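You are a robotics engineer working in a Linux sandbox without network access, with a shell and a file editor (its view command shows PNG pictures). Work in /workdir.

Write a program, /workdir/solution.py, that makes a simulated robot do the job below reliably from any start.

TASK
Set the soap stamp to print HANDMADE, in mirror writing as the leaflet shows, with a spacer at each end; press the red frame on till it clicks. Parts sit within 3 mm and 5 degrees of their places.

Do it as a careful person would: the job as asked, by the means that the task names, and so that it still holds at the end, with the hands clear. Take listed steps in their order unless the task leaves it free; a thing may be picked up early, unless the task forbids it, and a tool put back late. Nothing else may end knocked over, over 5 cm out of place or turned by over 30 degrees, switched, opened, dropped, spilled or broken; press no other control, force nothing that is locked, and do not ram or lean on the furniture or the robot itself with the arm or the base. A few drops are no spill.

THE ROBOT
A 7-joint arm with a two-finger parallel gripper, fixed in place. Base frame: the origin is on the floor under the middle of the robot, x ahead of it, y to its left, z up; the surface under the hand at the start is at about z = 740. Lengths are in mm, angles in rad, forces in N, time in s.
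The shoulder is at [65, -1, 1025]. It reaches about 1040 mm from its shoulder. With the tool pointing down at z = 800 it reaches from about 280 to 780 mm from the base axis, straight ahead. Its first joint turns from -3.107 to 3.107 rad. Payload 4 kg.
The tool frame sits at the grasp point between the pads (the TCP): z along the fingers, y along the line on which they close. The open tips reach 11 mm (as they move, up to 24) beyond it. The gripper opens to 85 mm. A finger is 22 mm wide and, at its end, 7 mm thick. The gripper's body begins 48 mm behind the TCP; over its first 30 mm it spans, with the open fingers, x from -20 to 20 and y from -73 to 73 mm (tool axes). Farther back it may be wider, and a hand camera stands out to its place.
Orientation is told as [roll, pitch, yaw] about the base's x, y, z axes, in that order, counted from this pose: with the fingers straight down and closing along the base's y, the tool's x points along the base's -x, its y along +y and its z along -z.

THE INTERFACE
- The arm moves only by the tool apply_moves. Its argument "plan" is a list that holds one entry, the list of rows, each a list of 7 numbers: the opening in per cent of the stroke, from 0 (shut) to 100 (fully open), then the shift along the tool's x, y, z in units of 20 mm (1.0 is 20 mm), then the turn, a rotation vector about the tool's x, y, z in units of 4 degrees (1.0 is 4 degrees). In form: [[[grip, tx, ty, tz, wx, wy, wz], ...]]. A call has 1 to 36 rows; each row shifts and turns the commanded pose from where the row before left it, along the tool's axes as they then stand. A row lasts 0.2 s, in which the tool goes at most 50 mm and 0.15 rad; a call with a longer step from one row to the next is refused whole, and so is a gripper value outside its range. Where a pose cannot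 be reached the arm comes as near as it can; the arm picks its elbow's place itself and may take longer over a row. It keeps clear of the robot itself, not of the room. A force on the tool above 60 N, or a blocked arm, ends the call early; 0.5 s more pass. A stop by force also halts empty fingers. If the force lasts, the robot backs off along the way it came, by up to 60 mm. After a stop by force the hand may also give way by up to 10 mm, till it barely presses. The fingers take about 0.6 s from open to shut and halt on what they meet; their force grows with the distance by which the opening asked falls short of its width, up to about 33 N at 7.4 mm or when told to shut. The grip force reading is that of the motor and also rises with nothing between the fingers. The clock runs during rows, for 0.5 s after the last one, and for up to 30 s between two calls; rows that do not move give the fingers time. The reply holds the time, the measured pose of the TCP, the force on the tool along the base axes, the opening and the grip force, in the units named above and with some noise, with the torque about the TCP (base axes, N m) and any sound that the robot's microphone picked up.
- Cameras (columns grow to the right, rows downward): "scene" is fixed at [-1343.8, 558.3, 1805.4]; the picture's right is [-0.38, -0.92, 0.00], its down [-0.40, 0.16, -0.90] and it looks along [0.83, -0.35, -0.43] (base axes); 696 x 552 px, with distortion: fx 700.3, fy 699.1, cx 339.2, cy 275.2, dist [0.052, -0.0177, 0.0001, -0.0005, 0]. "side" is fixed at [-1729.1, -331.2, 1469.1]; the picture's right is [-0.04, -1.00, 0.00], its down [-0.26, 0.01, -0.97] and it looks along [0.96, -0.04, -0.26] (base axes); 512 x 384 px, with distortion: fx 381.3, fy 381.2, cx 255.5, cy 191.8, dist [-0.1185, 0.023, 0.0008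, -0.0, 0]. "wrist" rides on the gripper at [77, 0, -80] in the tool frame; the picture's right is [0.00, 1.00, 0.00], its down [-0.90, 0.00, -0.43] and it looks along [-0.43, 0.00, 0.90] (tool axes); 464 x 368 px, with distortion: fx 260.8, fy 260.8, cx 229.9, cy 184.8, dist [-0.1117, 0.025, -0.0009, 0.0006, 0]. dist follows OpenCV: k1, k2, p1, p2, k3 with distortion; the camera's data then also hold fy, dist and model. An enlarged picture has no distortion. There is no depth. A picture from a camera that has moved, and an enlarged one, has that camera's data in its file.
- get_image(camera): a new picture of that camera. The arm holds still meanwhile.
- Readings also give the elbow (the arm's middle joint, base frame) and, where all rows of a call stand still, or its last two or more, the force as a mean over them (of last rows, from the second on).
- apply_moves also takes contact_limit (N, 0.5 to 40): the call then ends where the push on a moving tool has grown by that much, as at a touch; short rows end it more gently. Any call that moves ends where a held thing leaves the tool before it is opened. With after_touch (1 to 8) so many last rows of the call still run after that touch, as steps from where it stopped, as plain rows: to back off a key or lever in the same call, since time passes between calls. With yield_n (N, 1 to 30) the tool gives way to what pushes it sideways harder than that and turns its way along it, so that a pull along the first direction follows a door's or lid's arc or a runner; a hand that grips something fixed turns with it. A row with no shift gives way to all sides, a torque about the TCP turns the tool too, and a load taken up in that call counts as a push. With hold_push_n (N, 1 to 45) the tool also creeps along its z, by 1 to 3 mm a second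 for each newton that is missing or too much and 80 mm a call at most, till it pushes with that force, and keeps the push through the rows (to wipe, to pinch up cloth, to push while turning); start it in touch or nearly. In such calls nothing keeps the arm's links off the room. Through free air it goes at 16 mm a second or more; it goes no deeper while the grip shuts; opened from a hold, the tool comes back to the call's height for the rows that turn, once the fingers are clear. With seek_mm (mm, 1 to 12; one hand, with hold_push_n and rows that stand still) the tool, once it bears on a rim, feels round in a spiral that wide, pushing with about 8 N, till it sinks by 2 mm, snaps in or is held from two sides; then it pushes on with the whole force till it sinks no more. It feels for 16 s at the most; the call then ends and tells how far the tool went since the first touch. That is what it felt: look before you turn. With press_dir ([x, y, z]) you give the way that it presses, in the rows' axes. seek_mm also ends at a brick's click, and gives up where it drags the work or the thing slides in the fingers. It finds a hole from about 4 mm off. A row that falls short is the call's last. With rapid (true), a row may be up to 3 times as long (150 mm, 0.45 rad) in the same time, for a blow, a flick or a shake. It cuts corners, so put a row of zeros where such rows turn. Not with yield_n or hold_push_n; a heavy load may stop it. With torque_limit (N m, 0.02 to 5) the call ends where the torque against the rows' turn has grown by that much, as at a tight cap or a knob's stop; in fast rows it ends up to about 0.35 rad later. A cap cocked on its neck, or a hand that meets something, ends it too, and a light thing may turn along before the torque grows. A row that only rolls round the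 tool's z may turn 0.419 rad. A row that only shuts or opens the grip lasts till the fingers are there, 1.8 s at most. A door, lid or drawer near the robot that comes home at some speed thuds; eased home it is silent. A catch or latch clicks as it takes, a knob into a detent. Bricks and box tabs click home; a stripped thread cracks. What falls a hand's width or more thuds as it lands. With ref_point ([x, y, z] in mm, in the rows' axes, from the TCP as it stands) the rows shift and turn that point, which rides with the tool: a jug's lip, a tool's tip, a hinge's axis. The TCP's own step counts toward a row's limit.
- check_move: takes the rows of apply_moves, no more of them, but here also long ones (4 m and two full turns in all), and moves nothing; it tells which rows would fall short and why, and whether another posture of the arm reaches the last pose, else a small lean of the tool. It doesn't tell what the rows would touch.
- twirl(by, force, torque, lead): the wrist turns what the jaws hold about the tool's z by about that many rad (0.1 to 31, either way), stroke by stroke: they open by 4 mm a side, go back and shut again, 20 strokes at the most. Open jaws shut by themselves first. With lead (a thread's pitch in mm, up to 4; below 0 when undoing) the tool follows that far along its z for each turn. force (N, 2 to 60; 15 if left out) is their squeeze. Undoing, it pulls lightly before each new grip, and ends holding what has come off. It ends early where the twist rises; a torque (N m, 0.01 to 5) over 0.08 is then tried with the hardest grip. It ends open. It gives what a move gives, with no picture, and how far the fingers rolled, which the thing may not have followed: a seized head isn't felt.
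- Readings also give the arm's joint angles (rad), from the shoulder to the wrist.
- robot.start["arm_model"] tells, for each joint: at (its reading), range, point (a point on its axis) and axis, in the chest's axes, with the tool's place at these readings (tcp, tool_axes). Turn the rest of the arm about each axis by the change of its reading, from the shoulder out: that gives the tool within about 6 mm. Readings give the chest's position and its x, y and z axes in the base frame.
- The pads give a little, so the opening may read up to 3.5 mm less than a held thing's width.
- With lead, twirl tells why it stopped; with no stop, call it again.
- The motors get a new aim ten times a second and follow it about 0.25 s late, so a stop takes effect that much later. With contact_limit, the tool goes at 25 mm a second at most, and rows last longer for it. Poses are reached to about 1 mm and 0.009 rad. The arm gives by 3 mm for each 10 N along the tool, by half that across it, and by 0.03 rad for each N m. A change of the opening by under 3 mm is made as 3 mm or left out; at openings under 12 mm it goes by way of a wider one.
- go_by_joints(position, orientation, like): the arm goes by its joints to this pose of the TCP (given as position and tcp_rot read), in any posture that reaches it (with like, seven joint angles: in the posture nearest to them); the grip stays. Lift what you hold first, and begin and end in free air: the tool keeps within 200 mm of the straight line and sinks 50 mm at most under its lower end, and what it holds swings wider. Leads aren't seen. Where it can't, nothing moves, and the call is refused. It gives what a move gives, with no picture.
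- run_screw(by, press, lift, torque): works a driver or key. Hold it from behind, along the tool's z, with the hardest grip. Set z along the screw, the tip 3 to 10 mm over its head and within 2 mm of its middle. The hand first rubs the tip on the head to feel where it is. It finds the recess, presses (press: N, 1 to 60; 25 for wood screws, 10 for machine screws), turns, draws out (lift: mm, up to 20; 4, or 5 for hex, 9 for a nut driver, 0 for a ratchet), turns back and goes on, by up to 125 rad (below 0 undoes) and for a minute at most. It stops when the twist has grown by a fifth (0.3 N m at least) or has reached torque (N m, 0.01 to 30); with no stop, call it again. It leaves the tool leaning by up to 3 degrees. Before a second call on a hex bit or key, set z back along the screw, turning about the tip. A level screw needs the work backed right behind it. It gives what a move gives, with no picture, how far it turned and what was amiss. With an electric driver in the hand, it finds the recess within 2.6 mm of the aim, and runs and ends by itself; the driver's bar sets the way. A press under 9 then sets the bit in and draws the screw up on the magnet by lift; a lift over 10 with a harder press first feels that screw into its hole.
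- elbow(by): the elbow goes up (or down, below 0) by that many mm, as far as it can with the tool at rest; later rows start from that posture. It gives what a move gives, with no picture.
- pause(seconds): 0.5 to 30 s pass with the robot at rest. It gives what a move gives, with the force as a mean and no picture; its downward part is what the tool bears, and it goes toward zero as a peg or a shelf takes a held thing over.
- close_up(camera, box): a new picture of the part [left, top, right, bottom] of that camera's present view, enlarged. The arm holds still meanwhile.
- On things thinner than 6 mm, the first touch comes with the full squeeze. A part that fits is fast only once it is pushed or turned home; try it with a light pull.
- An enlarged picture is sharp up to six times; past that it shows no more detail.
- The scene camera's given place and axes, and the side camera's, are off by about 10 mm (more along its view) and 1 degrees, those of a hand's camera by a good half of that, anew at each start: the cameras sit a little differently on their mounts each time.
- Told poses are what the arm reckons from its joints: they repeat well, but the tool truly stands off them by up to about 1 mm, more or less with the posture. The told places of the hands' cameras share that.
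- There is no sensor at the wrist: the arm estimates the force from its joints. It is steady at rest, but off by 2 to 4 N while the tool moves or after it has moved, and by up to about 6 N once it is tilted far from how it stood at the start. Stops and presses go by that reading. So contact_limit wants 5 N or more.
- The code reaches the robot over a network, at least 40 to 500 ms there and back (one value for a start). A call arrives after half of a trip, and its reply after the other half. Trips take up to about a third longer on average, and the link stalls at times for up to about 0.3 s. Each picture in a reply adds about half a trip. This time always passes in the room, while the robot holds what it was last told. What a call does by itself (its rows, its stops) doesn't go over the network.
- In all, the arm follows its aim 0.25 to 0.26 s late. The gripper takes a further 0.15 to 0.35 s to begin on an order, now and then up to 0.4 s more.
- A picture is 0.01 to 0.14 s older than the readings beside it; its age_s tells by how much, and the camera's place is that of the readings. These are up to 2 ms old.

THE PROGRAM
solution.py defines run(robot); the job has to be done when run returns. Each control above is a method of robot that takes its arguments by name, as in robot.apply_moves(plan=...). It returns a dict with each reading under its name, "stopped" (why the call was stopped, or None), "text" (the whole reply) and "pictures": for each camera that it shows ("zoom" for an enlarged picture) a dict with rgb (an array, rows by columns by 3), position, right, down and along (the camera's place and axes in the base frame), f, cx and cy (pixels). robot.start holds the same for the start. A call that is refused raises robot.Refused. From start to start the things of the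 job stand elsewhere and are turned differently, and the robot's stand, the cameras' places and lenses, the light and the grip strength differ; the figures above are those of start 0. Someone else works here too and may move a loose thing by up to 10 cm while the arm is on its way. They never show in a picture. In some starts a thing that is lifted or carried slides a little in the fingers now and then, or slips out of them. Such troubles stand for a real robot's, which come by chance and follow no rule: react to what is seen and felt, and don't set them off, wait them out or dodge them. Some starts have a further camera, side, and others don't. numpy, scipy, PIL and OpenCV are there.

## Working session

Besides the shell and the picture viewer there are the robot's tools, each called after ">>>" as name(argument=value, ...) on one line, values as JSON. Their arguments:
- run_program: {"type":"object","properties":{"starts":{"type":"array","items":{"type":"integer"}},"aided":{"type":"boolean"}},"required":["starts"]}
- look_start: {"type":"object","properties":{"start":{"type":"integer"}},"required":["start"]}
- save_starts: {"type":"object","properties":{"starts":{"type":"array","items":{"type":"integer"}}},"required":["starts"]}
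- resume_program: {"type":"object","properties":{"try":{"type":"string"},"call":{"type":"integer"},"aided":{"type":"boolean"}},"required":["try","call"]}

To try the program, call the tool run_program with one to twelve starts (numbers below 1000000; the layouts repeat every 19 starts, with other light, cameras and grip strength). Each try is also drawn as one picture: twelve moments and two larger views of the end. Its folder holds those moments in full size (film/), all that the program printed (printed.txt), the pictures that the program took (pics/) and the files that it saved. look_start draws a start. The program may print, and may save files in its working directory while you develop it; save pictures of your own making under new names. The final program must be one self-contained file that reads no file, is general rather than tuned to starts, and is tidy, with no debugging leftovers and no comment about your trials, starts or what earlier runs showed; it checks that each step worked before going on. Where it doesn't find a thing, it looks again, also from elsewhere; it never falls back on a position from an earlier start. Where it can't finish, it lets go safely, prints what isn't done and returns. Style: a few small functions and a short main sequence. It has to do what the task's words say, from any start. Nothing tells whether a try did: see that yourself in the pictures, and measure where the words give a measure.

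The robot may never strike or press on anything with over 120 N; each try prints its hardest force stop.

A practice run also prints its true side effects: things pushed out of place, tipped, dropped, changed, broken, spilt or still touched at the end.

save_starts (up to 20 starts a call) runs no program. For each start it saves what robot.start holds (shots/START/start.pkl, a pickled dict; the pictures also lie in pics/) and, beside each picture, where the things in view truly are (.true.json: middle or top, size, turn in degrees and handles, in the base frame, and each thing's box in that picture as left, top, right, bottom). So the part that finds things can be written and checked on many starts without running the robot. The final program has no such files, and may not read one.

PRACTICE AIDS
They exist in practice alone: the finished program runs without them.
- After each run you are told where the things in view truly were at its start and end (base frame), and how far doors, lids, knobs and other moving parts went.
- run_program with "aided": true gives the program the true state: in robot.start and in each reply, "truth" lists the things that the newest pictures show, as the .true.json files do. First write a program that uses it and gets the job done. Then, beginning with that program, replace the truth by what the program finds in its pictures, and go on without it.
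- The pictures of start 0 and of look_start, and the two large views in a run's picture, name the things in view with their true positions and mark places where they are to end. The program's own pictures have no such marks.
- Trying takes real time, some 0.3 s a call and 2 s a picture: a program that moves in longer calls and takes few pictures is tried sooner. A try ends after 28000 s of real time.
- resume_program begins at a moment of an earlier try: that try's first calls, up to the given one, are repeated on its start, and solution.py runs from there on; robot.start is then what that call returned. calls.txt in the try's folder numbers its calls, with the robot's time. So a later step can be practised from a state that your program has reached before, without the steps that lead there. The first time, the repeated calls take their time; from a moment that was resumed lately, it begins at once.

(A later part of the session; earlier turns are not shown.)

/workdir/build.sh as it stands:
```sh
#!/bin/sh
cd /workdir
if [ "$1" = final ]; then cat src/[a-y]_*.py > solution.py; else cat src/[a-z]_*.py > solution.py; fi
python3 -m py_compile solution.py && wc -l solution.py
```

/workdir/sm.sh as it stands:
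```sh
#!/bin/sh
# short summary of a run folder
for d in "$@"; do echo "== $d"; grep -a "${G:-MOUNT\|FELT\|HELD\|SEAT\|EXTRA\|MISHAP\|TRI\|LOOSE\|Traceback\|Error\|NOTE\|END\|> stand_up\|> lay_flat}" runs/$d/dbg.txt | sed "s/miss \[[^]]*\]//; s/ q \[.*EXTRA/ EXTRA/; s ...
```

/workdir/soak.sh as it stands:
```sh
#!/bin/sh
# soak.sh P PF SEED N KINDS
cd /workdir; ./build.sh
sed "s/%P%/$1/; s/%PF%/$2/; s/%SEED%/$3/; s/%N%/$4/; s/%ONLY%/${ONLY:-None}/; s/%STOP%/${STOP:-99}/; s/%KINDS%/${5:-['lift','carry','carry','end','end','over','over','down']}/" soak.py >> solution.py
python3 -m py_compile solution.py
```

>>> run_program(starts=[1,4,7,9,13,16])

```text
start 1: the program ran to its end; ended at 266 s after 138 calls; force stops 0; side effects: none; picture: runs/036_start1/film.png
truly, at the start (base frame, mm): steel stamp block middle [518.0, 280.0, 755.0], turned 123.0 degrees; letter e block middle [696.0, 129.0, 756.0], turned -49.0 degrees; letter d block middle [655.0, 94.0, 756.0], turned -49.0 degrees; letter a block middle [710.0, 30.0, 756.0], turned -49.0 degrees; letter m block middle [641.0, 193.0, 756.0], turned -49.0 degrees; letter d block middle [751.0, 65.0, 756.0], turned -49.0 degrees; letter n block middle [600.0, 157.0, 756.0], turned -49.0 degrees; letter a block middle [723.0, 97.0, 756.0], turned -49.0 degrees; letter h block middle [682.0, 62.0, 756.0], turned -49.0 degrees; blank spacer middle [341.0, 457.0, 755.0], turned -34.0 degrees; blank spacer middle [391.0, 424.0, 755.0], turned -34.0 degrees; red keeper frame middle [396.0, 487.0, 749.0], turned -34.0 degrees; letter t block middle [628.0, 126.0, 756.0], turned -49.0 degrees; letter l block middle [669.0, 161.0, 756.0], turned -49.0 degrees; type tray middle [675.0, 111.0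, 745.0], turned -49.0 degrees; frame tray middle [382.0, 466.0, 745.0], turned -34.0 degrees
truly, at the end (base frame, mm): steel stamp block middle [518.0, 280.0, 755.0], turned 123.0 degrees; letter e block middle [696.0, 129.0, 756.0], turned -49.0 degrees; letter d block middle [655.0, 94.0, 756.0], turned -49.0 degrees; letter m block middle [641.0, 193.0, 756.0], turned -49.0 degrees; letter n block middle [600.0, 157.0, 756.0], turned -49.0 degrees; letter a block middle [723.0, 97.0, 756.0], turned -49.0 degrees; blank spacer middle [341.0, 457.0, 755.0], turned -34.0 degrees; blank spacer middle [391.0, 424.0, 755.0], turned -34.0 degrees; red keeper frame middle [425.0, 221.0, 745.0], turned -60.0 degrees; letter t block middle [628.0, 126.0, 756.0], turned -49.0 degrees; frame tray middle [382.0, 466.0, 745.0], turned -34.0 degrees; letter l block middle [669.0, 161.0, 756.0], turned -49.0 degrees; type tray middle [675.0, 111.0, 745.0], turned -49.0 degrees; leaflet middle [629.0, 583.0, 873.0], turned -63.0 degrees
holes 0.07 [396. 487. 743.   3.  -1. -34.]
holes 0.78 [424. 223. 740.  -0.   0. -59.]
holes 0.05 [426. 221. 739.  -0.   0. -60.]

start 4: the program ran to its end; ended at 237 s after 129 calls; force stops 0; side effects: none; picture: runs/036_start4/film.png
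truly, at the start (base frame, mm): steel stamp block middle [441.0, 374.0, 755.0], turned -125.0 degrees; letter e block middle [621.0, 130.0, 756.0], turned -54.0 degrees; letter d block middle [577.0, 98.0, 756.0], turned -54.0 degrees; letter a block middle [626.0, 30.0, 756.0], turned -54.0 degrees; letter m block middle [572.0, 198.0, 756.0], turned -54.0 degrees; letter d block middle [670.0, 61.0, 756.0], turned -54.0 degrees; letter n block middle [528.0, 167.0, 756.0], turned -54.0 degrees; letter a block middle [645.0, 95.0, 756.0], turned -54.0 degrees; letter h block middle [601.0, 64.0, 756.0], turned -54.0 degrees; blank spacer middle [211.0, 477.0, 755.0], turned -35.0 degrees; blank spacer middle [260.0, 442.0, 755.0], turned -35.0 degrees; red keeper frame middle [267.0, 504.0, 749.0], turned -35.0 degrees; letter t block middle [553.0, 132.0, 756.0], turned -54.0 degrees; letter l block middle [597.0, 164.0, 756.0], turned -54.0 degrees; frame tray middle [253.0, 484.0, 745.0], turned -35.0 degrees; type tray middle [599.0, 114.0, 745.0], turned -54.0 degrees
truly, at the end (base frame, mm): 
holes 0.06 [267. 504. 742.  -0.   0. -35.]
holes 0.83 [339. 275. 739.   0.   0. -46.]
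something is in the fingers' way
holes 0.81 [407. 223. 739.  -0.   0. -43.]

start 7: the program ran to its end; ended at 263 s after 127 calls; force stops 0; side effects: none; picture: runs/036_start7/film.png
truly, at the start (base frame, mm): steel stamp block middle [468.0, 321.0, 755.0], turned 38.0 degrees; letter e block middle [658.0, 174.0, 756.0], turned -53.0 degrees; letter d block middle [615.0, 141.0, 756.0], turned -53.0 degrees; letter a block middle [666.0, 75.0, 756.0], turned -53.0 degrees; letter m block middle [607.0, 241.0, 756.0], turned -53.0 degrees; letter d block middle [709.0, 108.0, 756.0], turned -53.0 degrees; letter n block middle [564.0, 208.0, 756.0], turned -53.0 degrees; letter a block middle [684.0, 141.0, 756.0], turned -53.0 degrees; letter h block middle [641.0, 108.0, 756.0], turned -53.0 degrees; blank spacer middle [303.0, 484.0, 755.0], turned -36.0 degrees; blank spacer middle [351.0, 448.0, 755.0], turned -36.0 degrees; red keeper frame middle [359.0, 511.0, 749.0], turned -36.0 degrees; frame tray middle [345.0, 490.0, 745.0], turned -36.0 degrees
truly, at the end (base frame, mm): 
holes 0.08 [359. 510. 743.   0.  -0. -36.]
the fingers missed a part
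holes 0.06 [294. 273. 739.   0.  -0. -51.]
holes 0.86 [359. 248. 739.  -0.   0. -51.]

start 9: the program ran to its end; ended at 283 s after 139 calls; force stops 0; side effects: none; picture: runs/036_start9/film.png
truly, at the start (base frame, mm): steel stamp block middle [456.0, 363.0, 755.0], turned 77.0 degrees; letter e block middle [665.0, 177.0, 756.0], turned -45.0 degrees; letter d block middle [626.0, 139.0, 756.0], turned -45.0 degrees; letter a block middle [686.0, 79.0, 756.0], turned -45.0 degrees; letter m block middle [605.0, 236.0, 756.0], turned -45.0 degrees; letter d block middle [724.0, 117.0, 756.0], turned -45.0 degrees; letter n block middle [567.0, 198.0, 756.0], turned -45.0 degrees; letter a block middle [694.0, 147.0, 756.0], turned -45.0 degrees; letter h block middle [656.0, 109.0, 756.0], turned -45.0 degrees; blank spacer middle [279.0, 522.0, 755.0], turned -33.0 degrees; blank spacer middle [330.0, 490.0, 755.0], turned -33.0 degrees; red keeper frame middle [334.0, 552.0, 749.0], turned -33.0 degrees; letter t block middle [597.0, 168.0, 756.0], turned -45.0 degrees; type tray middle [645.0, 158.0, 745.0], turned -45.0 degrees; letter l block middle [635.0, 206.0, 756.0], turned -45.0 degrees; wing nut middle [856.0, 78.0, 758.0], turned -135.0 degrees
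truly, at the end (base frame, mm): steel stamp block middle [456.0, 363.0, 755.0], turned 77.0 degrees; letter e block middle [665.0, 177.0, 756.0], turned -45.0 degrees; letter d block middle [626.0, 139.0, 756.0], turned -45.0 degrees; letter a block middle [686.0, 79.0, 756.0], turned -45.0 degrees; letter m block middle [605.0, 236.0, 756.0], turned -45.0 degrees; letter d block middle [724.0, 117.0, 756.0], turned -45.0 degrees; letter n block middle [567.0, 198.0, 756.0], turned -45.0 degrees; letter a block middle [694.0, 147.0, 756.0], turned -45.0 degrees; letter h block middle [656.0, 109.0, 756.0], turned -45.0 degrees; blank spacer middle [279.0, 522.0, 755.0], turned -33.0 degrees; blank spacer middle [330.0, 490.0, 755.0], turned -33.0 degrees; red keeper frame middle [350.0, 274.0, 745.0], turned -47.0 degrees; frame tray middle [321.0, 531.0, 745.0], turned -33.0 degrees; letter t block middle [597.0, 168.0, 756.0], turned -45.0 degrees; letter l block middle [635.0, 206.0, 756.0], turned -45.0 degrees; type tray middle [645.0, 158.0, 745.0], turned -45.0 degrees
holes 0.09 [333. 553. 742.  -1.   0. -33.]
holes 0.85 [349. 277. 738.  -0.   0. -47.]
holes 0.06 [349. 274. 738.  -1.   0. -47.]

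start 13: the program ran to its end; ended at 261 s after 132 calls; force stops 0; side effects: none; picture: runs/036_start13/film.png
truly, at the start (base frame, mm): steel stamp block middle [517.0, 452.0, 755.0], turned 95.0 degrees; letter e block middle [695.0, 278.0, 756.0], turned -52.0 degrees; letter d block middle [652.0, 245.0, 756.0], turned -52.0 degrees; letter a block middle [703.0, 179.0, 756.0], turned -52.0 degrees; letter m block middle [643.0, 345.0, 756.0], turned -52.0 degrees; letter d block middle [746.0, 212.0, 756.0], turned -52.0 degrees; letter n block middle [601.0, 312.0, 756.0], turned -52.0 degrees; letter a block middle [720.0, 245.0, 756.0], turned -52.0 degrees; letter h block middle [678.0, 212.0, 756.0], turned -52.0 degrees; blank spacer middle [324.0, 583.0, 755.0], turned -44.0 degrees; blank spacer middle [368.0, 541.0, 755.0], turned -44.0 degrees; red keeper frame middle [384.0, 602.0, 749.0], turned -44.0 degrees; letter t block middle [626.0, 278.0, 756.0], turned -52.0 degrees; type tray middle [673.0, 262.0, 745.0], turned -52.0 degrees; letter l block middle [669.0, 311.0, 756.0], turned -52.0 degrees
truly, at the end (base frame, mm): steel stamp block middle [517.0, 452.0, 755.0], turned 95.0 degrees; letter e block middle [695.0, 278.0, 756.0], turned -52.0 degrees; letter d block middle [652.0, 245.0, 756.0], turned -52.0 degrees; letter a block middle [703.0, 179.0, 756.0], turned -52.0 degrees; letter m block middle [643.0, 345.0, 756.0], turned -52.0 degrees; letter d block middle [746.0, 212.0, 756.0], turned -52.0 degrees; letter a block middle [720.0, 245.0, 756.0], turned -52.0 degrees; letter h block middle [678.0, 212.0, 756.0], turned -52.0 degrees; blank spacer middle [324.0, 583.0, 755.0], turned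 -44.0 degrees; blank spacer middle [368.0, 541.0, 755.0], turned -44.0 degrees; red keeper frame middle [429.0, 363.0, 745.0], turned -46.0 degrees; letter t block middle [626.0, 278.0, 756.0], turned -52.0 degrees; frame tray middle [367.0, 584.0, 745.0], turned -44.0 degrees; type tray middle [673.0, 262.0, 745.0], turned -52.0 degrees; leaflet middle [749.0, 650.0, 873.0], turned -54.0 degrees
holes 0.04 [384. 602. 743.  -0.  -0. -44.]
holes 0.83 [426. 362. 739.  -1.   0. -46.]
holes 0.08 [429. 363. 739.  -0.   0. -46.]

start 16: the program ran to its end; ended at 311 s after 140 calls; force stops 0; side effects: none; picture: runs/036_start16/film.png
truly, at the start (base frame, mm): steel stamp block middle [394.0, 432.0, 755.0], turned -60.0 degrees; letter e block middle [554.0, 288.0, 756.0], turned -45.0 degrees; letter d block middle [516.0, 250.0, 756.0], turned -45.0 degrees; letter a block middle [576.0, 191.0, 756.0], turned -45.0 degrees; letter m block middle [495.0, 348.0, 756.0], turned -45.0 degrees; letter d block middle [614.0, 229.0, 756.0], turned -45.0 degrees; letter n block middle [457.0, 310.0, 756.0], turned -45.0 degrees; letter a block middle [584.0, 259.0, 756.0], turned -45.0 degrees; letter h block middle [546.0, 221.0, 756.0], turned -45.0 degrees; blank spacer middle [206.0, 606.0, 755.0], turned -23.0 degrees; blank spacer middle [261.0, 582.0, 755.0], turned -23.0 degrees; red keeper frame middle [255.0, 645.0, 749.0], turned -23.0 degrees; frame tray middle [245.0, 622.0, 745.0], turned -23.0 degrees; letter t block middle [486.0, 280.0, 756.0], turned -45.0 degrees; letter l block middle [525.0, 318.0, 756.0], turned -45.0 degrees; type tray middle [535.0, 269.0, 745.0], turned -45.0 degrees
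truly, at the end (base frame, mm): steel stamp block middle [394.0, 432.0, 755.0], turned -60.0 degrees; letter d block middle [516.0, 250.0, 756.0], turned -45.0 degrees; letter a block middle [576.0, 191.0, 756.0], turned -45.0 degrees; letter m block middle [495.0, 348.0, 756.0], turned -45.0 degrees; letter n block middle [457.0, 310.0, 756.0], turned -45.0 degrees; letter h block middle [546.0, 221.0, 756.0], turned -45.0 degrees; blank spacer middle [204.0, 600.0, 755.0], turned -23.0 degrees; blank spacer middle [259.0, 577.0, 755.0], turned -23.0 degrees; red keeper frame middle [313.0, 310.0, 745.0], turned -40.0 degrees; letter l block middle [525.0, 318.0, 756.0], turned -45.0 degrees; type tray middle [535.0, 269.0, 745.0], turned -45.0 degrees; frame tray middle [243.0, 617.0, 745.0], turned -23.0 degrees; leaflet middle [508.0, 713.0, 873.0], turned -44.0 degrees
holes 0.07 [255. 645. 742.  -2.   0. -23.]
holes 0.77 [311. 312. 739.  -0.   0. -39.]
holes 0.07 [314. 309. 740.   0.   0. -40.]
```

```bash
cd /workdir; for s in 4 7; do echo == $s; grep -a -B14 -A1 "MISHAP" runs/036_start$s/dbg.txt | sed 's/  */ /g' | cut -c1-260; done; echo == 16; grep -a "EXTRA" runs/036_start*/dbg.txt | sed 's/  */ /g' | cut -c1-260; sed 's/  */ /g' runs/036_start16/dbg.txt | sed -n 25,62p | cut -c1-200
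```

```text
== 4
[99] move 5 [339.9 274.9 813.9] miss [ 0.01 0.4 1. -0.02 0.14 -0.01] F [-0.5, -1.0, 0.0] w 40.2 t 180.7 q [-36 114 34 39 57]
[99] > put_down [344.14 270.38 763.9 70.94 165.43 -0. ] real 202
[100] move 2 [344.1 270.6 813.8] miss [ 0.19 0.13 0.8 0.29 -0.11 -0.13] F [0.4, 0.1, 0.1] w 40.2 t 181.7 q [-36 114 34 40 58]
[101] move 11 7 [344.6 270.6 778. ] miss [-0.17 0.48 -0.1 0.29 -0.11 -0.13] F [1.1, -1.0, 1.9] w 40.2 t 184.5 q [-32 115 38 35 54]
[102] move 13 7 [344.8 270.6 763.8] miss [-0.29 0.63 0.1 0.23 0.11 -0.13] F [0.4, -0.5, 2.9] w 40.2 t 187.6 q [-30 116 39 32 53]
[103] move 4 [344.9 270.7 763.4] miss [-0.29 0.78 -1. 0.06 0.29 -0.13] F [0.1, -0.2, 2.3] w 40.2 t 189.0 q [-31 116 39 32 53]
[104] move 3 [344.8 270.6 762. ] miss [-0.29 0.63 0.4 -0.11 0. -0.13] F [1.0, -0.6, 0.4] w 48.0 t 190.6 q [-30 116 40 32 53]
[105] move 5 [344.5 270.2 794.1] miss [-0.37 0.14 0.3 -0.17 0. -0.13] F [0.1, 0.3, 1.1] w 48.0 t 192.2 q [-34 115 36 36 56]
[106] move 4 [414. 196.7 854.9] miss [-0.1 -0.18 -0.24 -0.17 0.11 -0.13] F [-0.1, -0.5, 1.1] w 48.0 t 193.5 q [-41 110 30 47 76]
[107] move 8 [414.8 197. 854.7] miss [-0.23 0.61 -0.37 -0.01 -0.15 -0.08] F [-0.3, -1.7, 1.8] w 48.0 t 195.8 q [-58 89 7 70 111]
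[108] move 3 [413.8 197.5 784. ] miss [-0.14 0.23 0.89 0.1 -0.15 -0.08] F [-1.2, -0.8, 0.2] w 48.0 t 197.0 q [-55 89 11 65 114]
[108] > take [ 395.05 216.88 763.11 -51.27 -119.57 -25.01] [ 26. 0. 73.41 -0. 128. -0. ] 37.50 real 213
[109] move 7 7 [402.8 208.7 771.6] miss [-0.23 -0.05 -0.11 0.1 -0.15 -0.08] F [-0.4, -2.3, 1.3] w 48.0 t 198.9 q [-54 91 11 61 114]
[110] move 13 7 [400.7 211.4 770.5] miss [ 0.98 0.32 -10.75 -0.25 -0.2 -0.26] F [0.0, -1.4, 2.7] w 48.0 t 200.9 q [-54 92 11 60 114] EXTRA ['stopped in row 7: the force on the tool changed by as much a']
[110] MISHAP take something is in the fingers' way [400.7 211.4 770.5]
[111] move 11 [400.9 210.6 881.9] miss [-0.84 -0.41 -0.26 -0.04 0.08 0.03] F [-0.1, -1.2, 0.6] w 48.0 t 203.6 q [-61 92 5 69 109]
== 7
[56] move 13 7 [364.2 242.4 764.6] miss [ 0.46 0.42 0.3 0. 0.11 -0.23] F [-0.9, 1.1, 3.7] w 40.0 t 109.6 q [ 4 118 -6 25 96]
[57] move 4 [364.5 242.5 764.5] miss [ 0.35 0.72 -1.1 0. 0.11 -0.23] F [-1.9, 1.8, 4.5] w 40.0 t 111.2 q [ 4 118 -6 25 96]
[58] move 3 [364.4 242.4 764.6] miss [ 0.33 0.58 -1.2 0.23 0.11 -0.23] F [-1.1, 1.5, 0.3] w 48.0 t 113.3 q [ 4 117 -6 25 96]
[59] move 5 [365. 242.3 794.3] miss [-0.12 0.99 1.1 0.11 0.11 -0.23] F [-0.6, 1.2, 0.2] w 48.0 t 115.0 q [ 4 116 -5 30 95]
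[60] move 4 [427.2 162.4 854.5] miss [ 0.06 -0.06 1.16 -0.17 -0. 0.23] F [-0.9, -1.2, -0.3] w 47.6 t 116.6 q [ 4 111 -3 41 107]
[61] move 8 [427.4 162.4 854.6] miss [-0.87 0.1 0.6 -0.06 -0.03 -0.35] F [-2.6, 3.2, 0.8] w 48.0 t 119.0 q [-12 91 -30 77 146]
[62] move 3 [427. 162.6 784.9] miss [-0.39 -0.09 0.74 0.01 0.03 -0.32] F [-0.4, 3.1, -0.6] w 47.6 t 120.3 q [-12 90 -29 70 149]
[62] > take [ 410.12 183.98 764.11 -56.74 -117.62 -27.68] [ 26. 0. 73.41 0. 128. 0. ] 37.50 real 131
[63] move 7 7 [416.4 175.6 771.4] miss [-0.65 -0.28 1.26 -0.29 0.02 0. ] F [-0.6, 1.9, -0.6] w 48.0 t 122.4 q [-13 93 -30 67 150]
[64] move 13 7 [409.6 184.7 763.2] miss [-0.17 0.05 1.26 -0.29 0.02 0. ] F [-1.2, 1.5, -0.2] w 48.0 t 125.7 q [-13 94 -31 65 151]
[65] move 4 [410. 184.5 763.6] miss [-0.1 0.23 0.69 -0.29 0.02 0. ] F [-1.6, 2.6, -0.1] w 48.0 t 127.3 q [-13 94 -31 65 151]
[66] move 3 [410. 184.3 763.5] miss [-0.28 0.11 0.63 -0.29 0.08 0. ] F [-1.9, 2.2, 2.2] w 0.0 t 129.2 q [-13 94 -31 65 151]
[67] move 3 [409.5 184.7 762.8] miss [-0.45 -0.03 1.56 -0.29 0.08 0. ] F [-1.0, 2.5, -0.9] w 47.2 t 131.1 q [-13 94 -31 65 151]
[68] move 6 [425.4 164.7 783.1] miss [-0.18 -0.04 0.92 -0.31 0.08 -0.07] F [-3.1, 3.2, 0.9] w 47.2 t 133.0 q [-12 91 -30 70 150]
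[68] MISHAP take the fingers missed a part [425.4 164.7 783.1]
[69] move 10 [426. 164.2 882.5] miss [-0.91 0.13 0.29 -0.35 0.13 0.01] F [-1.0, 1.9, 0.4] w 47.2 t 135.7 q [-13 91 -30 79 144]
== 16
runs/036_start4/dbg.txt:[110] move 13 7 [400.7 211.4 770.5] miss [ 0.98 0.32 -10.75 -0.25 -0.2 -0.26] F [0.0, -1.4, 2.7] w 48.0 t 200.9 q [-54 92 11 60 114] EXTRA ['stopped in row 7: the force on the tool changed by as much a']
[29] MOUNT [-3.64 5.57 7.84 0.27 -0.39 -0.06] [394.52 431.71 763.4 0. 0. -59.37]
[30] move 5 [442.4 381.8 999.3] miss [-0.42 0.23 0.1 -0.11 -0.11 0.21] F [-0.5, 0.4, -0.5] w 84.7 t 55.3 q [11 69 -6 78 94]
[31] < best_spot v31 753.40 (156 40) = ([752.96 406.59 753.4 0. 0. 16. ] 0.20)
[32] move 5 [329.9 467.9 999.1] miss [ 0.25 0.03 0.3 -0.11 -0. 0.08] F [0.0, -0.3, 0.1] w 84.7 t 58.4 q [ 7 69 -4 78 93]
[33] < best_spot v33 753.40 (156 40) = ([254.25 643.47 753.4 0. 0. 156. ] 0.48)
[34] move 8 [528.3 269.9 999. ] miss [-0.45 0.37 0.4 0. 0.06 -0.01] F [-0.4, -0.4, 0.1] w 84.7 t 62.0 q [16 69 -9 78 97]
[35] < best_spot v35 753.40 (156 40) = ([762.37 481.37 753.4 0. 0. 144. ] 0.23)
[36] move 12 [198.8 521.6 998.6] miss [ 1. -0.37 0.8 -0.11 -0.06 0.01] F [0.7, -0.6, 0.2] w 84.7 t 66.4 q [ 1 69 0 78 90]
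[37] < best_spot v37 753.40 (156 40) = ([254.73 642.36 753.4 0. 0. 156. ] 0.93)
[39] move 24 [255.4 642.1 849.1] miss [ 0.72 0.05 0.3 -0.11 -0.17 -0.04] F [-0.4, 0.4, 1.0] w 84.7 t 73.7 q [ 37 44 -33 81 -76]
[41] move 24 [254.6 642.7 849.9] miss [ 0.22 0.29 -0.5 -0.11 -0.06 -0.19] F [-0.9, 0.1, -0.5] w 84.7 t 79.9 q [ 6 43 -5 76 92]
[43] move 10 [255. 642.6 849.9] miss [-0.36 -0.07 -0.5 -0. -0. -0.03] F [-0.1, -0.4, 0.6] w 84.7 t 83.3 q [ -7 43 6 77 158]
[44] < triangulate (v38 v40 v42 v44) <1287> = ([254.62 645. 741.8 0.03 2.27 157.33] 0.97)
[44] TRI [38, 40, 42, 44] [254.68 645.31 752.79] tilt 2 score 0.97
[44] < find_frame = [254.62 645. 741.8 -1.63 0.02 -22.65]
[45] > turn_over [254.62 645. 741.8 -1.63 0.02 -22.65] real 86
[46] move 13 [351.6 324.9 948.7] miss [ 0.51 -0.72 0.7 -0. 0.23 0.16] F [-1.0, -0.6, -0.3] w 84.7 t 93.5 q [ 15 97 -7 61 101]
[47] < free_place 120 = [314.58 308.95 739.4 0. 0. 0. ]
[47] > pick frame [254.62 645. 741.8 -1.63 0.02 -22.65] real 90
[48] move 10 [287.8 634.9 852.1] miss [-0.08 0.4 0.32 0.13 -0.1 0.16] F [0.7, 0.8, -0.6] w 50.8 t 97.0 q [ 9 38 -8 82 90]
[49] < settle (v49) frame [254.62 645. 741.8 -1.63 0.02 -22.65] = ([254.97 644.73 741.79 -1.63 0.03 -22.54] 0.97)
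[50] move 3 [255.4 646.6 804.2] miss [ 0. 0.16 1.06 0.01 0. -0.13] F [0.1, 1.1, -0.3] w 50.8 t 99.0 q [ 8 41 -8 76 87]
[51] < settle (v49 v51) frame [254.97 644.73 741.79 -1.63 0.03 -22.54] = ([255.39 644.71 741.07 -1.63 0.03 -22.51] 0.96)
[51] > take [ 255.54 645.42 766.56 -35.12 -176.5 2.54] [ 0. 0. 25.5 -0. -180. -0. ] 37.50 real 98
[52] move 8 7 [255. 645.8 779.9] miss [ 0.44 -0.18 0.66 0.01 0. -0.1 ] F [1.2, 0.2, 0.5] w 50.8 t 102.0 q [ 8 43 -8 73 88]
[53] move 13 7 [255.4 646. 767. ] miss [ 0.35 0.47 -0.45 -0.1 0.11 -0.22] F [-1.0, 0.6, 1.4] w 50.8 t 105.5 q [10 43 -9 71 89]
[54] move 4 [255.5 645.8 766.9] miss [ 0.18 0.33 -0.35 -0.1 0. -0.1 ] F [0.0, -0.3, 2.3] w 50.8 t 107.2 q [10 43 -9 71 88]
[55] move 3 [255.5 646.8 768.4] miss [ 0.56 1.21 -1.88 -0.68 0.06 -0.1 ] F [0.8, 0.7, 5.1] w 40.5 t 109.2 q [10 44 -9 70 88]
[56] move 3 12 [255. 646.1 773.3] miss [ 0.76 0.46 1.24 -0.27 0.06 -0.1 ] F [0.9, 0.2, -0.3] w 40.5 t 110.7 q [10 43 -9 72 88]
[57] move 5 [254.9 645.1 815.6] miss [ 0.47 -0.53 0.31 -0.27 0.06 -0.1 ] F [0.6, -0.9, 0.6] w 40.5 t 112.5 q [ 9 42 -8 76 88]
[57] > put_down [314.58 308.95 764.9 60.81 169.42 -0. ] real 112
[58] move 15 [314.6 309. 815.1] miss [ 0.02 0.05 0.71 0.23 -0. -0.07] F [-0.1, 1.0, -0.6] w 40.5 t 116.3 q [ 12 114 -11 36 101]
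[59] move 11 7 [314.5 309.3 778.2] miss [ 0.29 0.22 0.7 0.23 -0. -0.07] F [0.1, 0.5, 0.2] w 40.5 t 119.5 q [ 10 115 -12 30 102]
[60] move 13 7 [314.6 309.1 764.6] miss [ 0.08 0.13 0.3 0.23 -0.11 -0.07] F [-0.5, 0.5, 2.0] w 40.5 t 122.9 q [ 9 115 -12 27 102]
[61] move 4 [314.6 309.1 764.6] miss [ 0.08 0.13 -1.2 0.34 -0.11 -0.07] F [-0.7, -0.1, 4.5] w 40.5 t 124.6 q [ 9 115 -12 28 102]
[62] move 3 [314.6 309. 764.7] miss [ 0.02 0.05 -1.3 0.23 -0.11 -0.07] F [-0.7, 0.3, -0.2] w 48.0 t 126.8 q [ 9 115 -12 27 102]
[63] move 5 [314.2 308.7 794.4] miss [ 0.14 -0.43 1. 0.23 -0.11 -0.07] F [0.3, -1.2, 0.0] w 48.0 t 128.7 q [ 10 115 -10 32 100]
[64] move 4 [392.6 244. 854.9] miss [-0.08 -0.51 0.76 -0.23 0.11 -0.07] F [-0.2, -0.4, -0.1] w 48.0 t 130.5 q [ 12 110 -8 43 113]
```

```bash
cd /workdir; ./soak.sh 0.12 1.0 7 2
```

```text
1307 solution.py
```

>>> run_program(starts=[114,3,5,8,10,12,15,18])

```text
start 114: the program ran to its end; ended at 911 s after 544 calls; force stops 0; side effects: none; picture: runs/037_start114/film.png
truly, at the start (base frame, mm): steel stamp block middle [389.0, 411.0, 755.0], turned 54.0 degrees; letter e block middle [568.0, 228.0, 756.0], turned -34.0 degrees; letter d block middle [538.0, 183.0, 756.0], turned -34.0 degrees; letter a block middle [608.0, 136.0, 756.0], turned -34.0 degrees; letter m block middle [499.0, 274.0, 756.0], turned -34.0 degrees; letter d block middle [638.0, 181.0, 756.0], turned -34.0 degrees; letter n block middle [469.0, 230.0, 756.0], turned -34.0 degrees; letter a block middle [603.0, 204.0, 756.0], turned -34.0 degrees; letter h block middle [573.0, 159.0, 756.0], turned -34.0 degrees; blank spacer middle [167.0, 492.0, 755.0], turned -50.0 degrees; blank spacer middle [206.0, 446.0, 755.0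], turned -50.0 degrees; red keeper frame middle [228.0, 505.0, 749.0], turned -50.0 degrees; frame tray middle [209.0, 489.0, 745.0], turned -50.0 degrees; letter t block middle [503.0, 206.0, 756.0], turned -34.0 degrees; leaflet middle [558.0, 587.0, 873.0], turned -38.0 degrees; letter l block middle [534.0, 251.0, 756.0], turned -34.0 degrees
truly, at the end (base frame, mm): steel stamp block middle [391.0, 413.0, 755.0], turned 54.0 degrees; letter e block middle [416.0, 446.0, 766.0], turned -126.0 degrees; letter d block middle [409.0, 437.0, 766.0], turned -126.0 degrees; letter a block middle [374.0, 389.0, 766.0], turned -126.0 degrees; letter m block middle [395.0, 418.0, 766.0], turned -126.0 degrees; letter d block middle [388.0, 408.0, 766.0], turned -126.0 degrees; letter n block middle [381.0, 399.0, 766.0], turned -126.0 degrees; letter a block middle [402.0, 427.0, 766.0], turned -126.0 degrees; letter h block middle [367.0, 380.0, 766.0], turned -126.0 degrees; blank spacer middle [359.0, 369.0, 765.0], turned -126.0 degrees; blank spacer middle [423.0, 456.0, 765.0], turned -126.0 degrees; red keeper frame middle [391.0, 413.0, 769.0], turned -126.0 degrees; frame tray middle [212.0, 488.0, 745.0], turned -49.0 degrees; leaflet middle [558.0, 587.0, 873.0], turned -38.0 degrees; letter l block middle [534.0, 251.0, 756.0], turned -34.0 degrees; letter t block middle [503.0, 206.0, 756.0], turned -34.0 degrees
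Trying again: a part slipped out of the fingers
Trying again: a part slipped out of the fingers
Trying again: something is in the fingers' way

start 3: the program ran to its end; ended at 1294 s after 619 calls; force stops 0; side effects: none; picture: runs/037_start3/film.png
truly, at the start (base frame, mm): steel stamp block middle [515.0, 426.0, 755.0], turned 120.0 degrees; letter e block middle [674.0, 251.0, 756.0], turned -45.0 degrees; letter d block middle [636.0, 212.0, 756.0], turned -45.0 degrees; letter a block middle [696.0, 153.0, 756.0], turned -45.0 degrees; letter m block middle [615.0, 310.0, 756.0], turned -45.0 degrees; letter d block middle [734.0, 191.0, 756.0], turned -45.0 degrees; letter n block middle [577.0, 272.0, 756.0], turned -45.0 degrees; letter a block middle [704.0, 221.0, 756.0], turned -45.0 degrees; letter h block middle [666.0, 183.0, 756.0], turned -45.0 degrees; blank spacer middle [230.0, 560.0, 755.0], turned -44.0 degrees; blank spacer middle [273.0, 518.0, 755.0], turned -44.0 degrees; red keeper frame middle [290.0, 579.0, 749.0], turned -44.0 degrees; letter t block middle [607.0, 242.0, 756.0], turned -45.0 degrees; letter l block middle [645.0, 280.0, 756.0], turned -45.0 degrees; type tray middle [655.0, 231.0, 745.0], turned -45.0 degrees
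truly, at the end (base frame, mm): steel stamp block middle [515.0, 426.0, 755.0], turned 120.0 degrees; letter e block middle [494.0, 462.0, 766.0], turned -60.0 degrees; letter d block middle [501.0, 452.0, 766.0], turned -60.0 degrees; letter a block middle [530.0, 400.0, 766.0], turned -60.0 degrees; letter m block middle [513.0, 431.0, 766.0], turned -60.0 degrees; letter d block middle [519.0, 421.0, 766.0], turned -60.0 degrees; letter n block middle [524.0, 411.0, 766.0], turned -61.0 degrees; letter a block middle [507.0, 441.0, 766.0], turned -60.0 degrees; letter h block middle [536.0, 390.0, 766.0], turned -61.0 degrees; blank spacer middle [543.0, 379.0, 765.0], turned -60.0 degrees; blank spacer middle [489.0, 472.0, 765.0], turned -60.0 degrees; red keeper frame middle [515.0, 426.0, 770.0], turned -60.0 degrees; letter l block middle [645.0, 280.0, 756.0], turned -45.0 degrees; letter t block middle [607.0, 242.0, 756.0], turned -45.0 degrees; leaflet middle [702.0, 609.0, 873.0], turned -47.0 degrees; type tray middle [655.0, 232.0, 745.0], turned -45.0 degrees
Trying again: a part slipped out of the fingers
Trying again: a part slipped out of the fingers
Trying again: a block lies where it cannot be gripped
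Trying again: a block lies where it cannot be gripped
Trying again: a block lies where it cannot be gripped
Trying again: a block lies where it cannot be gripped
Trying again: a block lies where it cannot be gripped
Trying again: a block lies where it cannot be gripped
Trying again: a part slipped out of the fingers
Not done: practice cap; 10 of 10 blocks are set and the frame is not on

start 5: the program ran to its end; ended at 872 s after 529 calls; force stops 0; side effects: none; picture: runs/037_start5/film.png
truly, at the start (base frame, mm): steel stamp block middle [540.0, 348.0, 755.0], turned -34.0 degrees; letter e block middle [701.0, 143.0, 756.0], turned -48.0 degrees; letter d block middle [661.0, 106.0, 756.0], turned -48.0 degrees; letter a block middle [717.0, 44.0, 756.0], turned -48.0 degrees; letter m block middle [644.0, 205.0, 756.0], turned -48.0 degrees; letter d block middle [757.0, 81.0, 756.0], turned -48.0 degrees; letter n block middle [604.0, 168.0, 756.0], turned -48.0 degrees; letter a block middle [729.0, 112.0, 756.0], turned -48.0 degrees; letter h block middle [689.0, 75.0, 756.0], turned -48.0 degrees; blank spacer middle [308.0, 465.0, 755.0], turned -24.0 degrees; blank spacer middle [362.0, 441.0, 755.0], turned -24.0 degrees; red keeper frame middle [357.0, 503.0, 749.0], turned -24.0 degrees; letter t block middle [632.0, 137.0, 756.0], turned -48.0 degrees; type tray middle [681.0, 124.0, 745.0], turned -48.0 degrees; letter l block middle [672.0, 174.0, 756.0], turned -48.0 degrees
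truly, at the end (base frame, mm): steel stamp block middle [540.0, 348.0, 755.0], turned -34.0 degrees; letter e block middle [506.0, 372.0, 766.0], turned -35.0 degrees; letter d block middle [516.0, 365.0, 766.0], turned -35.0 degrees; letter a block middle [565.0, 332.0, 766.0], turned -35.0 degrees; letter m block middle [535.0, 352.0, 766.0], turned -35.0 degrees; letter d block middle [545.0, 345.0, 766.0], turned -35.0 degrees; letter n block middle [555.0, 338.0, 766.0], turned -35.0 degrees; letter a block middle [525.0, 358.0, 766.0], turned -35.0 degrees; letter h block middle [574.0, 325.0, 766.0], turned -35.0 degrees; blank spacer middle [586.0, 318.0, 765.0], turned -34.0 degrees; blank spacer middle [496.0, 378.0, 765.0], turned -35.0 degrees; red keeper frame middle [540.0, 348.0, 769.0], turned -34.0 degrees; leaflet middle [730.0, 515.0, 873.0], turned -43.0 degrees; letter l block middle [672.0, 174.0, 756.0], turned -48.0 degrees; letter t block middle [632.0, 137.0, 756.0], turned -48.0 degrees; frame tray middle [347.0, 480.0, 745.0], turned -24.0 degrees
Trying again: a part slipped out of the fingers
Trying again: a part slipped out of the fingers
Trying again: a part slipped out of the fingers

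start 8: the program ran to its end; ended at 909 s after 519 calls; force stops 0; side effects: none; picture: runs/037_start8/film.png
truly, at the start (base frame, mm): steel stamp block middle [455.0, 543.0, 755.0], turned -166.0 degrees; letter e block middle [623.0, 343.0, 756.0], turned -51.0 degrees; letter d block middle [581.0, 308.0, 756.0], turned -51.0 degrees; letter a block middle [634.0, 243.0, 756.0], turned -51.0 degrees; letter m block middle [570.0, 408.0, 756.0], turned -51.0 degrees; letter d block middle [676.0, 278.0, 756.0], turned -51.0 degrees; letter n block middle [528.0, 374.0, 756.0], turned -51.0 degrees; letter a block middle [649.0, 310.0, 756.0], turned -51.0 degrees; letter h block middle [607.0, 276.0, 756.0], turned -51.0 degrees; blank spacer middle [248.0, 663.0, 755.0], turned -30.0 degrees; blank spacer middle [300.0, 632.0, 755.0], turned -30.0 degrees; red keeper frame middle [302.0, 695.0, 749.0], turned -30.0 degrees; frame tray middle [289.0, 673.0, 745.0], turned -30.0 degrees; letter t block middle [554.0, 341.0, 756.0], turned -51.0 degrees
truly, at the end (base frame, mm): steel stamp block middle [455.0, 543.0, 755.0], turned -166.0 degrees; letter e block middle [414.0, 533.0, 766.0], turned 14.0 degrees; letter d block middle [426.0, 536.0, 766.0], turned 14.0 degrees; letter a block middle [483.0, 551.0, 766.0], turned 14.0 degrees; letter m block middle [449.0, 542.0, 766.0], turned 14.0 degrees; letter d block middle [460.0, 545.0, 766.0], turned 14.0 degrees; letter n block middle [472.0, 547.0, 766.0], turned 14.0 degrees; letter a block middle [437.0, 538.0, 766.0], turned 14.0 degrees; letter h block middle [495.0, 554.0, 766.0], turned 14.0 degrees; blank spacer middle [506.0, 557.0, 765.0], turned 14.0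 degrees; blank spacer middle [403.0, 530.0, 765.0], turned 14.0 degrees; red keeper frame middle [455.0, 543.0, 769.0], turned 14.0 degrees; frame tray middle [289.0, 674.0, 745.0], turned -30.0 degrees; letter l block middle [596.0, 375.0, 756.0], turned -51.0 degrees; letter t block middle [554.0, 341.0, 756.0], turned -51.0 degrees; leaflet middle [630.0, 743.0, 873.0], turned -48.0 degrees
Trying again: a part slipped out of the fingers
Trying again: a part slipped out of the fingers
Trying again: a part slipped out of the fingers

start 10: the program ran to its end; ended at 1021 s after 579 calls; force stops 0; side effects: none; picture: runs/037_start10/film.png
truly, at the start (base frame, mm): steel stamp block middle [443.0, 397.0, 755.0], turned -123.0 degrees; letter e block middle [618.0, 207.0, 756.0], turned -50.0 degrees; letter d block middle [577.0, 172.0, 756.0], turned -50.0 degrees; letter a block middle [631.0, 108.0, 756.0], turned -50.0 degrees; letter m block middle [564.0, 271.0, 756.0], turned -50.0 degrees; letter d block middle [672.0, 142.0, 756.0], turned -50.0 degrees; letter n block middle [523.0, 236.0, 756.0], turned -50.0 degrees; letter a block middle [645.0, 175.0, 756.0], turned -50.0 degrees; letter h block middle [604.0, 140.0, 756.0], turned -50.0 degrees; blank spacer middle [261.0, 515.0, 755.0], turned -47.0 degrees; blank spacer middle [302.0, 471.0, 755.0], turned -47.0 degrees; red keeper frame middle [321.0, 531.0, 749.0], turned -47.0 degrees; letter t block middle [550.0, 204.0, 756.0], turned -50.0 degrees; letter l block middle [591.0, 239.0, 756.0], turned -50.0 degrees; type tray middle [597.0, 189.0, 745.0], turned -50.0 degrees; frame tray middle [303.0, 514.0, 745.0], turned -47.0 degrees
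truly, at the end (base frame, mm): steel stamp block middle [442.0, 398.0, 755.0], turned -123.0 degrees; letter e block middle [465.0, 432.0, 766.0], turned -123.0 degrees; letter d block middle [458.0, 422.0, 766.0], turned -123.0 degrees; letter a block middle [426.0, 372.0, 766.0], turned -123.0 degrees; letter m block middle [445.0, 403.0, 766.0], turned -123.0 degrees; letter d block middle [439.0, 393.0, 766.0], turned -123.0 degrees; letter n block middle [432.0, 382.0, 766.0], turned -123.0 degrees; letter a block middle [452.0, 413.0, 766.0], turned -123.0 degrees; letter h block middle [419.0, 362.0, 766.0], turned -123.0 degrees; blank spacer middle [413.0, 352.0, 765.0], turned -123.0 degrees; blank spacer middle [471.0, 442.0, 765.0], turned -123.0 degrees; red keeper frame middle [442.0, 398.0, 769.0], turned -123.0 degrees; frame tray middle [303.0, 514.0, 745.0], turned -47.0 degrees; letter l block middle [591.0, 239.0, 756.0], turned -50.0 degrees; letter t block middle [550.0, 204.0, 756.0], turned -50.0 degrees; leaflet middle [616.0, 604.0, 873.0], turned -43.0 degrees
Trying again: a part slipped out of the fingers
Trying again: a part slipped out of the fingers
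Trying again: a part slipped out of the fingers
Trying again: a part slipped out of the fingers
Trying again: a part slipped out of the fingers

start 12: the program ran to its end; ended at 930 s after 615 calls; force stops 0; side effects: none; picture: runs/037_start12/film.png
truly, at the start (base frame, mm): steel stamp block middle [459.0, 481.0, 755.0], turned -173.0 degrees; letter e block middle [653.0, 315.0, 756.0], turned -50.0 degrees; letter d block middle [612.0, 280.0, 756.0], turned -50.0 degrees; letter a block middle [666.0, 216.0, 756.0], turned -50.0 degrees; letter m block middle [599.0, 379.0, 756.0], turned -50.0 degrees; letter d block middle [708.0, 251.0, 756.0], turned -50.0 degrees; letter n block middle [558.0, 344.0, 756.0], turned -50.0 degrees; letter a block middle [680.0, 283.0, 756.0], turned -50.0 degrees; letter h block middle [639.0, 248.0, 756.0], turned -50.0 degrees; blank spacer middle [279.0, 629.0, 755.0], turned -16.0 degrees; blank spacer middle [337.0, 612.0, 755.0], turned -16.0 degrees; red keeper frame middle [323.0, 673.0, 749.0], turned -16.0 degrees; letter t block middle [585.0, 312.0, 756.0], turned -50.0 degrees; letter l block middle [626.0, 347.0, 756.0], turned -50.0 degrees
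truly, at the end (base frame, mm): steel stamp block middle [459.0, 481.0, 755.0], turned -173.0 degrees; letter e block middle [418.0, 475.0, 766.0], turned 7.0 degrees; letter d block middle [430.0, 477.0, 766.0], turned 7.0 degrees; letter a block middle [489.0, 484.0, 766.0], turned 7.0 degrees; letter m block middle [453.0, 480.0, 766.0], turned 7.0 degrees; letter d block middle [465.0, 481.0, 766.0], turned 7.0 degrees; letter n block middle [477.0, 483.0, 766.0], turned 7.0 degrees; letter a block middle [441.0, 479.0, 766.0], turned 7.0 degrees; letter h block middle [500.0, 485.0, 766.0], turned 7.0 degrees; blank spacer middle [513.0, 487.0, 765.0], turned 7.0 degrees; blank spacer middle [406.0, 475.0, 765.0], turned 7.0 degrees; red keeper frame middle [459.0, 481.0, 769.0], turned 7.0 degrees; letter t block middle [585.0, 312.0, 756.0], turned -50.0 degrees; letter l block middle [626.0, 347.0, 756.0], turned -50.0 degrees; frame tray middle [316.0, 649.0, 745.0], turned -16.0 degrees; type tray middle [633.0, 298.0, 745.0], turned -50.0 degrees
Trying again: a part slipped out of the fingers
Trying again: a part slipped out of the fingers
Trying again: a part slipped out of the fingers

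start 15: the program ran to its end; ended at 851 s after 525 calls; force stops 0; side effects: none; picture: runs/037_start15/film.png
truly, at the start (base frame, mm): steel stamp block middle [498.0, 414.0, 755.0], turned -53.0 degrees; letter e block middle [660.0, 253.0, 756.0], turned -45.0 degrees; letter d block middle [622.0, 215.0, 756.0], turned -45.0 degrees; letter a block middle [682.0, 156.0, 756.0], turned -45.0 degrees; letter m block middle [601.0, 313.0, 756.0], turned -45.0 degrees; letter d block middle [720.0, 194.0, 756.0], turned -45.0 degrees; letter n block middle [563.0, 274.0, 756.0], turned -45.0 degrees; letter a block middle [690.0, 223.0, 756.0], turned -45.0 degrees; letter h block middle [652.0, 185.0, 756.0], turned -45.0 degrees; blank spacer middle [256.0, 545.0, 755.0], turned -49.0 degrees; blank spacer middle [295.0, 500.0, 755.0], turned -49.0 degrees; red keeper frame middle [317.0, 558.0, 749.0], turned -49.0 degrees; frame tray middle [298.0, 542.0, 745.0], turned -49.0 degrees; letter t block middle [593.0, 245.0, 756.0], turned -45.0 degrees; letter l block middle [631.0, 283.0, 756.0], turned -45.0 degrees
truly, at the end (base frame, mm): steel stamp block middle [498.0, 414.0, 755.0], turned -53.0 degrees; letter e block middle [474.0, 447.0, 766.0], turned -53.0 degrees; letter d block middle [481.0, 438.0, 766.0], turned -53.0 degrees; letter a block middle [516.0, 390.0, 766.0], turned -53.0 degrees; letter m block middle [495.0, 419.0, 766.0], turned -53.0 degrees; letter d block middle [502.0, 409.0, 766.0], turned -53.0 degrees; letter n block middle [509.0, 399.0, 766.0], turned -53.0 degrees; letter a block middle [488.0, 428.0, 766.0], turned -53.0 degrees; letter h block middle [523.0, 380.0, 766.0], turned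 -53.0 degrees; blank spacer middle [531.0, 371.0, 765.0], turned -54.0 degrees; blank spacer middle [467.0, 457.0, 765.0], turned -53.0 degrees; red keeper frame middle [498.0, 414.0, 769.0], turned -53.0 degrees; letter l block middle [631.0, 283.0, 756.0], turned -45.0 degrees; letter t block middle [592.0, 245.0, 756.0], turned -45.0 degrees; type tray middle [641.0, 234.0, 745.0], turned -45.0 degrees; frame tray middle [298.0, 542.0, 745.0], turned -49.0 degrees
Trying again: a part slipped out of the fingers
Trying again: a part slipped out of the fingers
Trying again: a part slipped out of the fingers

start 18: the program ran to its end; ended at 837 s after 486 calls; force stops 0; side effects: none; picture: runs/037_start18/film.png
truly, at the start (base frame, mm): steel stamp block middle [446.0, 373.0, 755.0], turned 85.0 degrees; letter e block middle [623.0, 208.0, 756.0], turned -54.0 degrees; letter d block middle [580.0, 176.0, 756.0], turned -54.0 degrees; letter a block middle [630.0, 109.0, 756.0], turned -54.0 degrees; letter m block middle [573.0, 276.0, 756.0], turned -54.0 degrees; letter d block middle [673.0, 141.0, 756.0], turned -54.0 degrees; letter n block middle [530.0, 244.0, 756.0], turned -54.0 degrees; letter a block middle [648.0, 174.0, 756.0], turned -54.0 degrees; letter h block middle [605.0, 142.0, 756.0], turned -54.0 degrees; blank spacer middle [245.0, 571.0, 755.0], turned -40.0 degrees; blank spacer middle [291.0, 532.0, 755.0], turned -40.0 degrees; red keeper frame middle [303.0, 594.0, 749.0], turned -40.0 degrees; frame tray middle [287.0, 574.0, 745.0], turned -40.0 degrees; letter t block middle [555.0, 210.0, 756.0], turned -54.0 degrees
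truly, at the end (base frame, mm): steel stamp block middle [447.0, 375.0, 755.0], turned 84.0 degrees; letter e block middle [451.0, 417.0, 766.0], turned -95.0 degrees; letter d block middle [450.0, 405.0, 766.0], turned -95.0 degrees; letter a block middle [444.0, 345.0, 766.0], turned -96.0 degrees; letter m block middle [447.0, 381.0, 766.0], turned -96.0 degrees; letter d block middle [446.0, 369.0, 766.0], turned -96.0 degrees; letter n block middle [445.0, 357.0, 766.0], turned -96.0 degrees; letter a block middle [449.0, 393.0, 766.0], turned -96.0 degrees; letter h block middle [443.0, 334.0, 766.0], turned -95.0 degrees; blank spacer middle [442.0, 321.0, 765.0], turned -95.0 degrees; blank spacer middle [452.0, 429.0, 765.0], turned -95.0 degrees; red keeper frame middle [447.0, 375.0, 769.0], turned -96.0 degrees; letter t block middle [555.0, 210.0, 756.0], turned -54.0 degrees; letter l block middle [598.0, 242.0, 756.0], turned -54.0 degrees; type tray middle [601.0, 192.0, 745.0], turned -54.0 degrees; leaflet middle [589.0, 625.0, 873.0], turned -58.0 degrees
Trying again: a part slipped out of the fingers
Trying again: a part slipped out of the fingers
```

```bash
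cd /workdir; grep -ac "> turn_over" runs/037_*/dbg.txt; G="MISHAP\|TRI\|LOOSE\|NOTE\|> stand_up\|> lay_flat\|> make_room\|> turn_over\|EXTRA" W=200 ./sm.sh 037_start3
```

```text
runs/037_start10/dbg.txt:0
runs/037_start114/dbg.txt:0
runs/037_start12/dbg.txt:0
runs/037_start15/dbg.txt:0
runs/037_start18/dbg.txt:0
runs/037_start3/dbg.txt:0
runs/037_start5/dbg.txt:0
runs/037_start8/dbg.txt:0
== 037_start3
[143] NOTE DROP A lift [707.8, 216.7, 826.3]
[144] MISHAP take a part slipped out of the fingers [707.8 216.7 826.3]
[160] TRI [154, 156, 158, 160] [699.14 220.89 753.28] tilt 0 score 0.79
[161] LOOSE M N T L spacer H D A A
[276] NOTE DROP A carry [515.6, 424.2, 826.4]
[277] MISHAP insert a part slipped out of the fingers [515.6 424.2 826.4]
[291] TRI [283, 287, 289, 291] [532.63 389.27 766.08] tilt 59 score 0.75
[291] LOOSE T L spacer H block
[297] TRI [285, 293, 295, 297] [529.96 402.21 764.59] tilt 178 score 0.52
[297] LOOSE T L spacer H block
[299] > stand_up [540.97 393.63 760.39 52.57 -32.1 -56.15] real 531
[301] MISHAP stand_up a block lies where it cannot be gripped [456.6 327.6 949.7]
[314] TRI [306, 310, 312, 314] [533.02 389.11 765.92] tilt 60 score 0.75
[314] LOOSE T L spacer H block
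[320] TRI [308, 316, 318, 320] [529.86 402.17 765.09] tilt 177 score 0.50
[320] LOOSE T L spacer H block
[322] > stand_up [541.42 393.57 760.4 53.36 -32.62 -55.25] real 622
[324] MISHAP stand_up a block lies where it cannot be gripped [456.8 326. 949.6]
[337] TRI [329, 333, 335, 337] [532.83 389.17 765.72] tilt 59 score 0.75
[337] LOOSE T L spacer H block
[343] TRI [331, 339, 341, 343] [528.81 404.48 770.95] tilt 164 score 0.36
[343] LOOSE T L spacer H block
[345] > stand_up [541.14 393.64 760.06 52.91 -31.82 -55.64] real 715
[347] MISHAP stand_up a block lies where it cannot be gripped [457.1 326.3 949.6]
[360] TRI [352, 356, 358, 360] [532.87 389.14 765.76] tilt 59 score 0.76
[360] LOOSE T L spacer H block
[366] TRI [354, 362, 364, 366] [529.99 402. 764.22] tilt 179 score 0.55
[366] LOOSE T L spacer H block
[368] > stand_up [541.22 393.59 760.15 53.04 -32.19 -55.59] real 803
[370] MISHAP stand_up a block lies where it cannot be gripped [457.5 327.2 949. ]
[383] TRI [375, 379, 381, 383] [532.92 389.29 766.05] tilt 60 score 0.75
[383] LOOSE T L spacer H block
[389] TRI [377, 385, 387, 389] [530.1 401.9 763.8] tilt 178 score 0.53
[389] LOOSE T L spacer H block
[391] > stand_up [541.27 393.78 760.47 53.08 -32.37 -54.99] real 885
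[393] MISHAP stand_up a block lies where it cannot be gripped [457.2 327.1 949.2]
[406] TRI [398, 402, 404, 406] [532.9 389.15 765.79] tilt 59 score 0.73
[406] LOOSE T L spacer H block
[412] TRI [400, 408, 410, 412] [529.69 402.43 764.28] tilt 177 score 0.57
[412] LOOSE T L spacer H block
[414] > stand_up [541.22 393.51 760.06 52.39 -31.95 -56.24] real 964
[416] MISHAP stand_up a block lies where it cannot be gripped [457.2 326.4 949.6]
[429] TRI [421, 425, 427, 429] [532.83 389.27 766.18] tilt 60 score 0.74
[429] LOOSE T L spacer H block
[435] TRI [423, 431, 433, 435] [530.07 402.08 764.81] tilt 179 score 0.54
[435] LOOSE T L spacer H block
[437] > stand_up [541.2 393.81 760.69 53.75 -32.32 -55.14] real 1037
[463] TRI [457, 459, 461, 463] [436.66 349.5 749.85] tilt 0 score 0.82
[464] LOOSE T L spacer H A
[598] TRI [592, 594, 596, 598] [290.64 578.06 752.57] tilt 0 score 0.96
[615] NOTE DROP frame over [515.4, 425.0, 815.8]
[616] MISHAP lower_onto a part slipped out of the fingers [515.4 425. 815.8]
[616] NOTE too many
```

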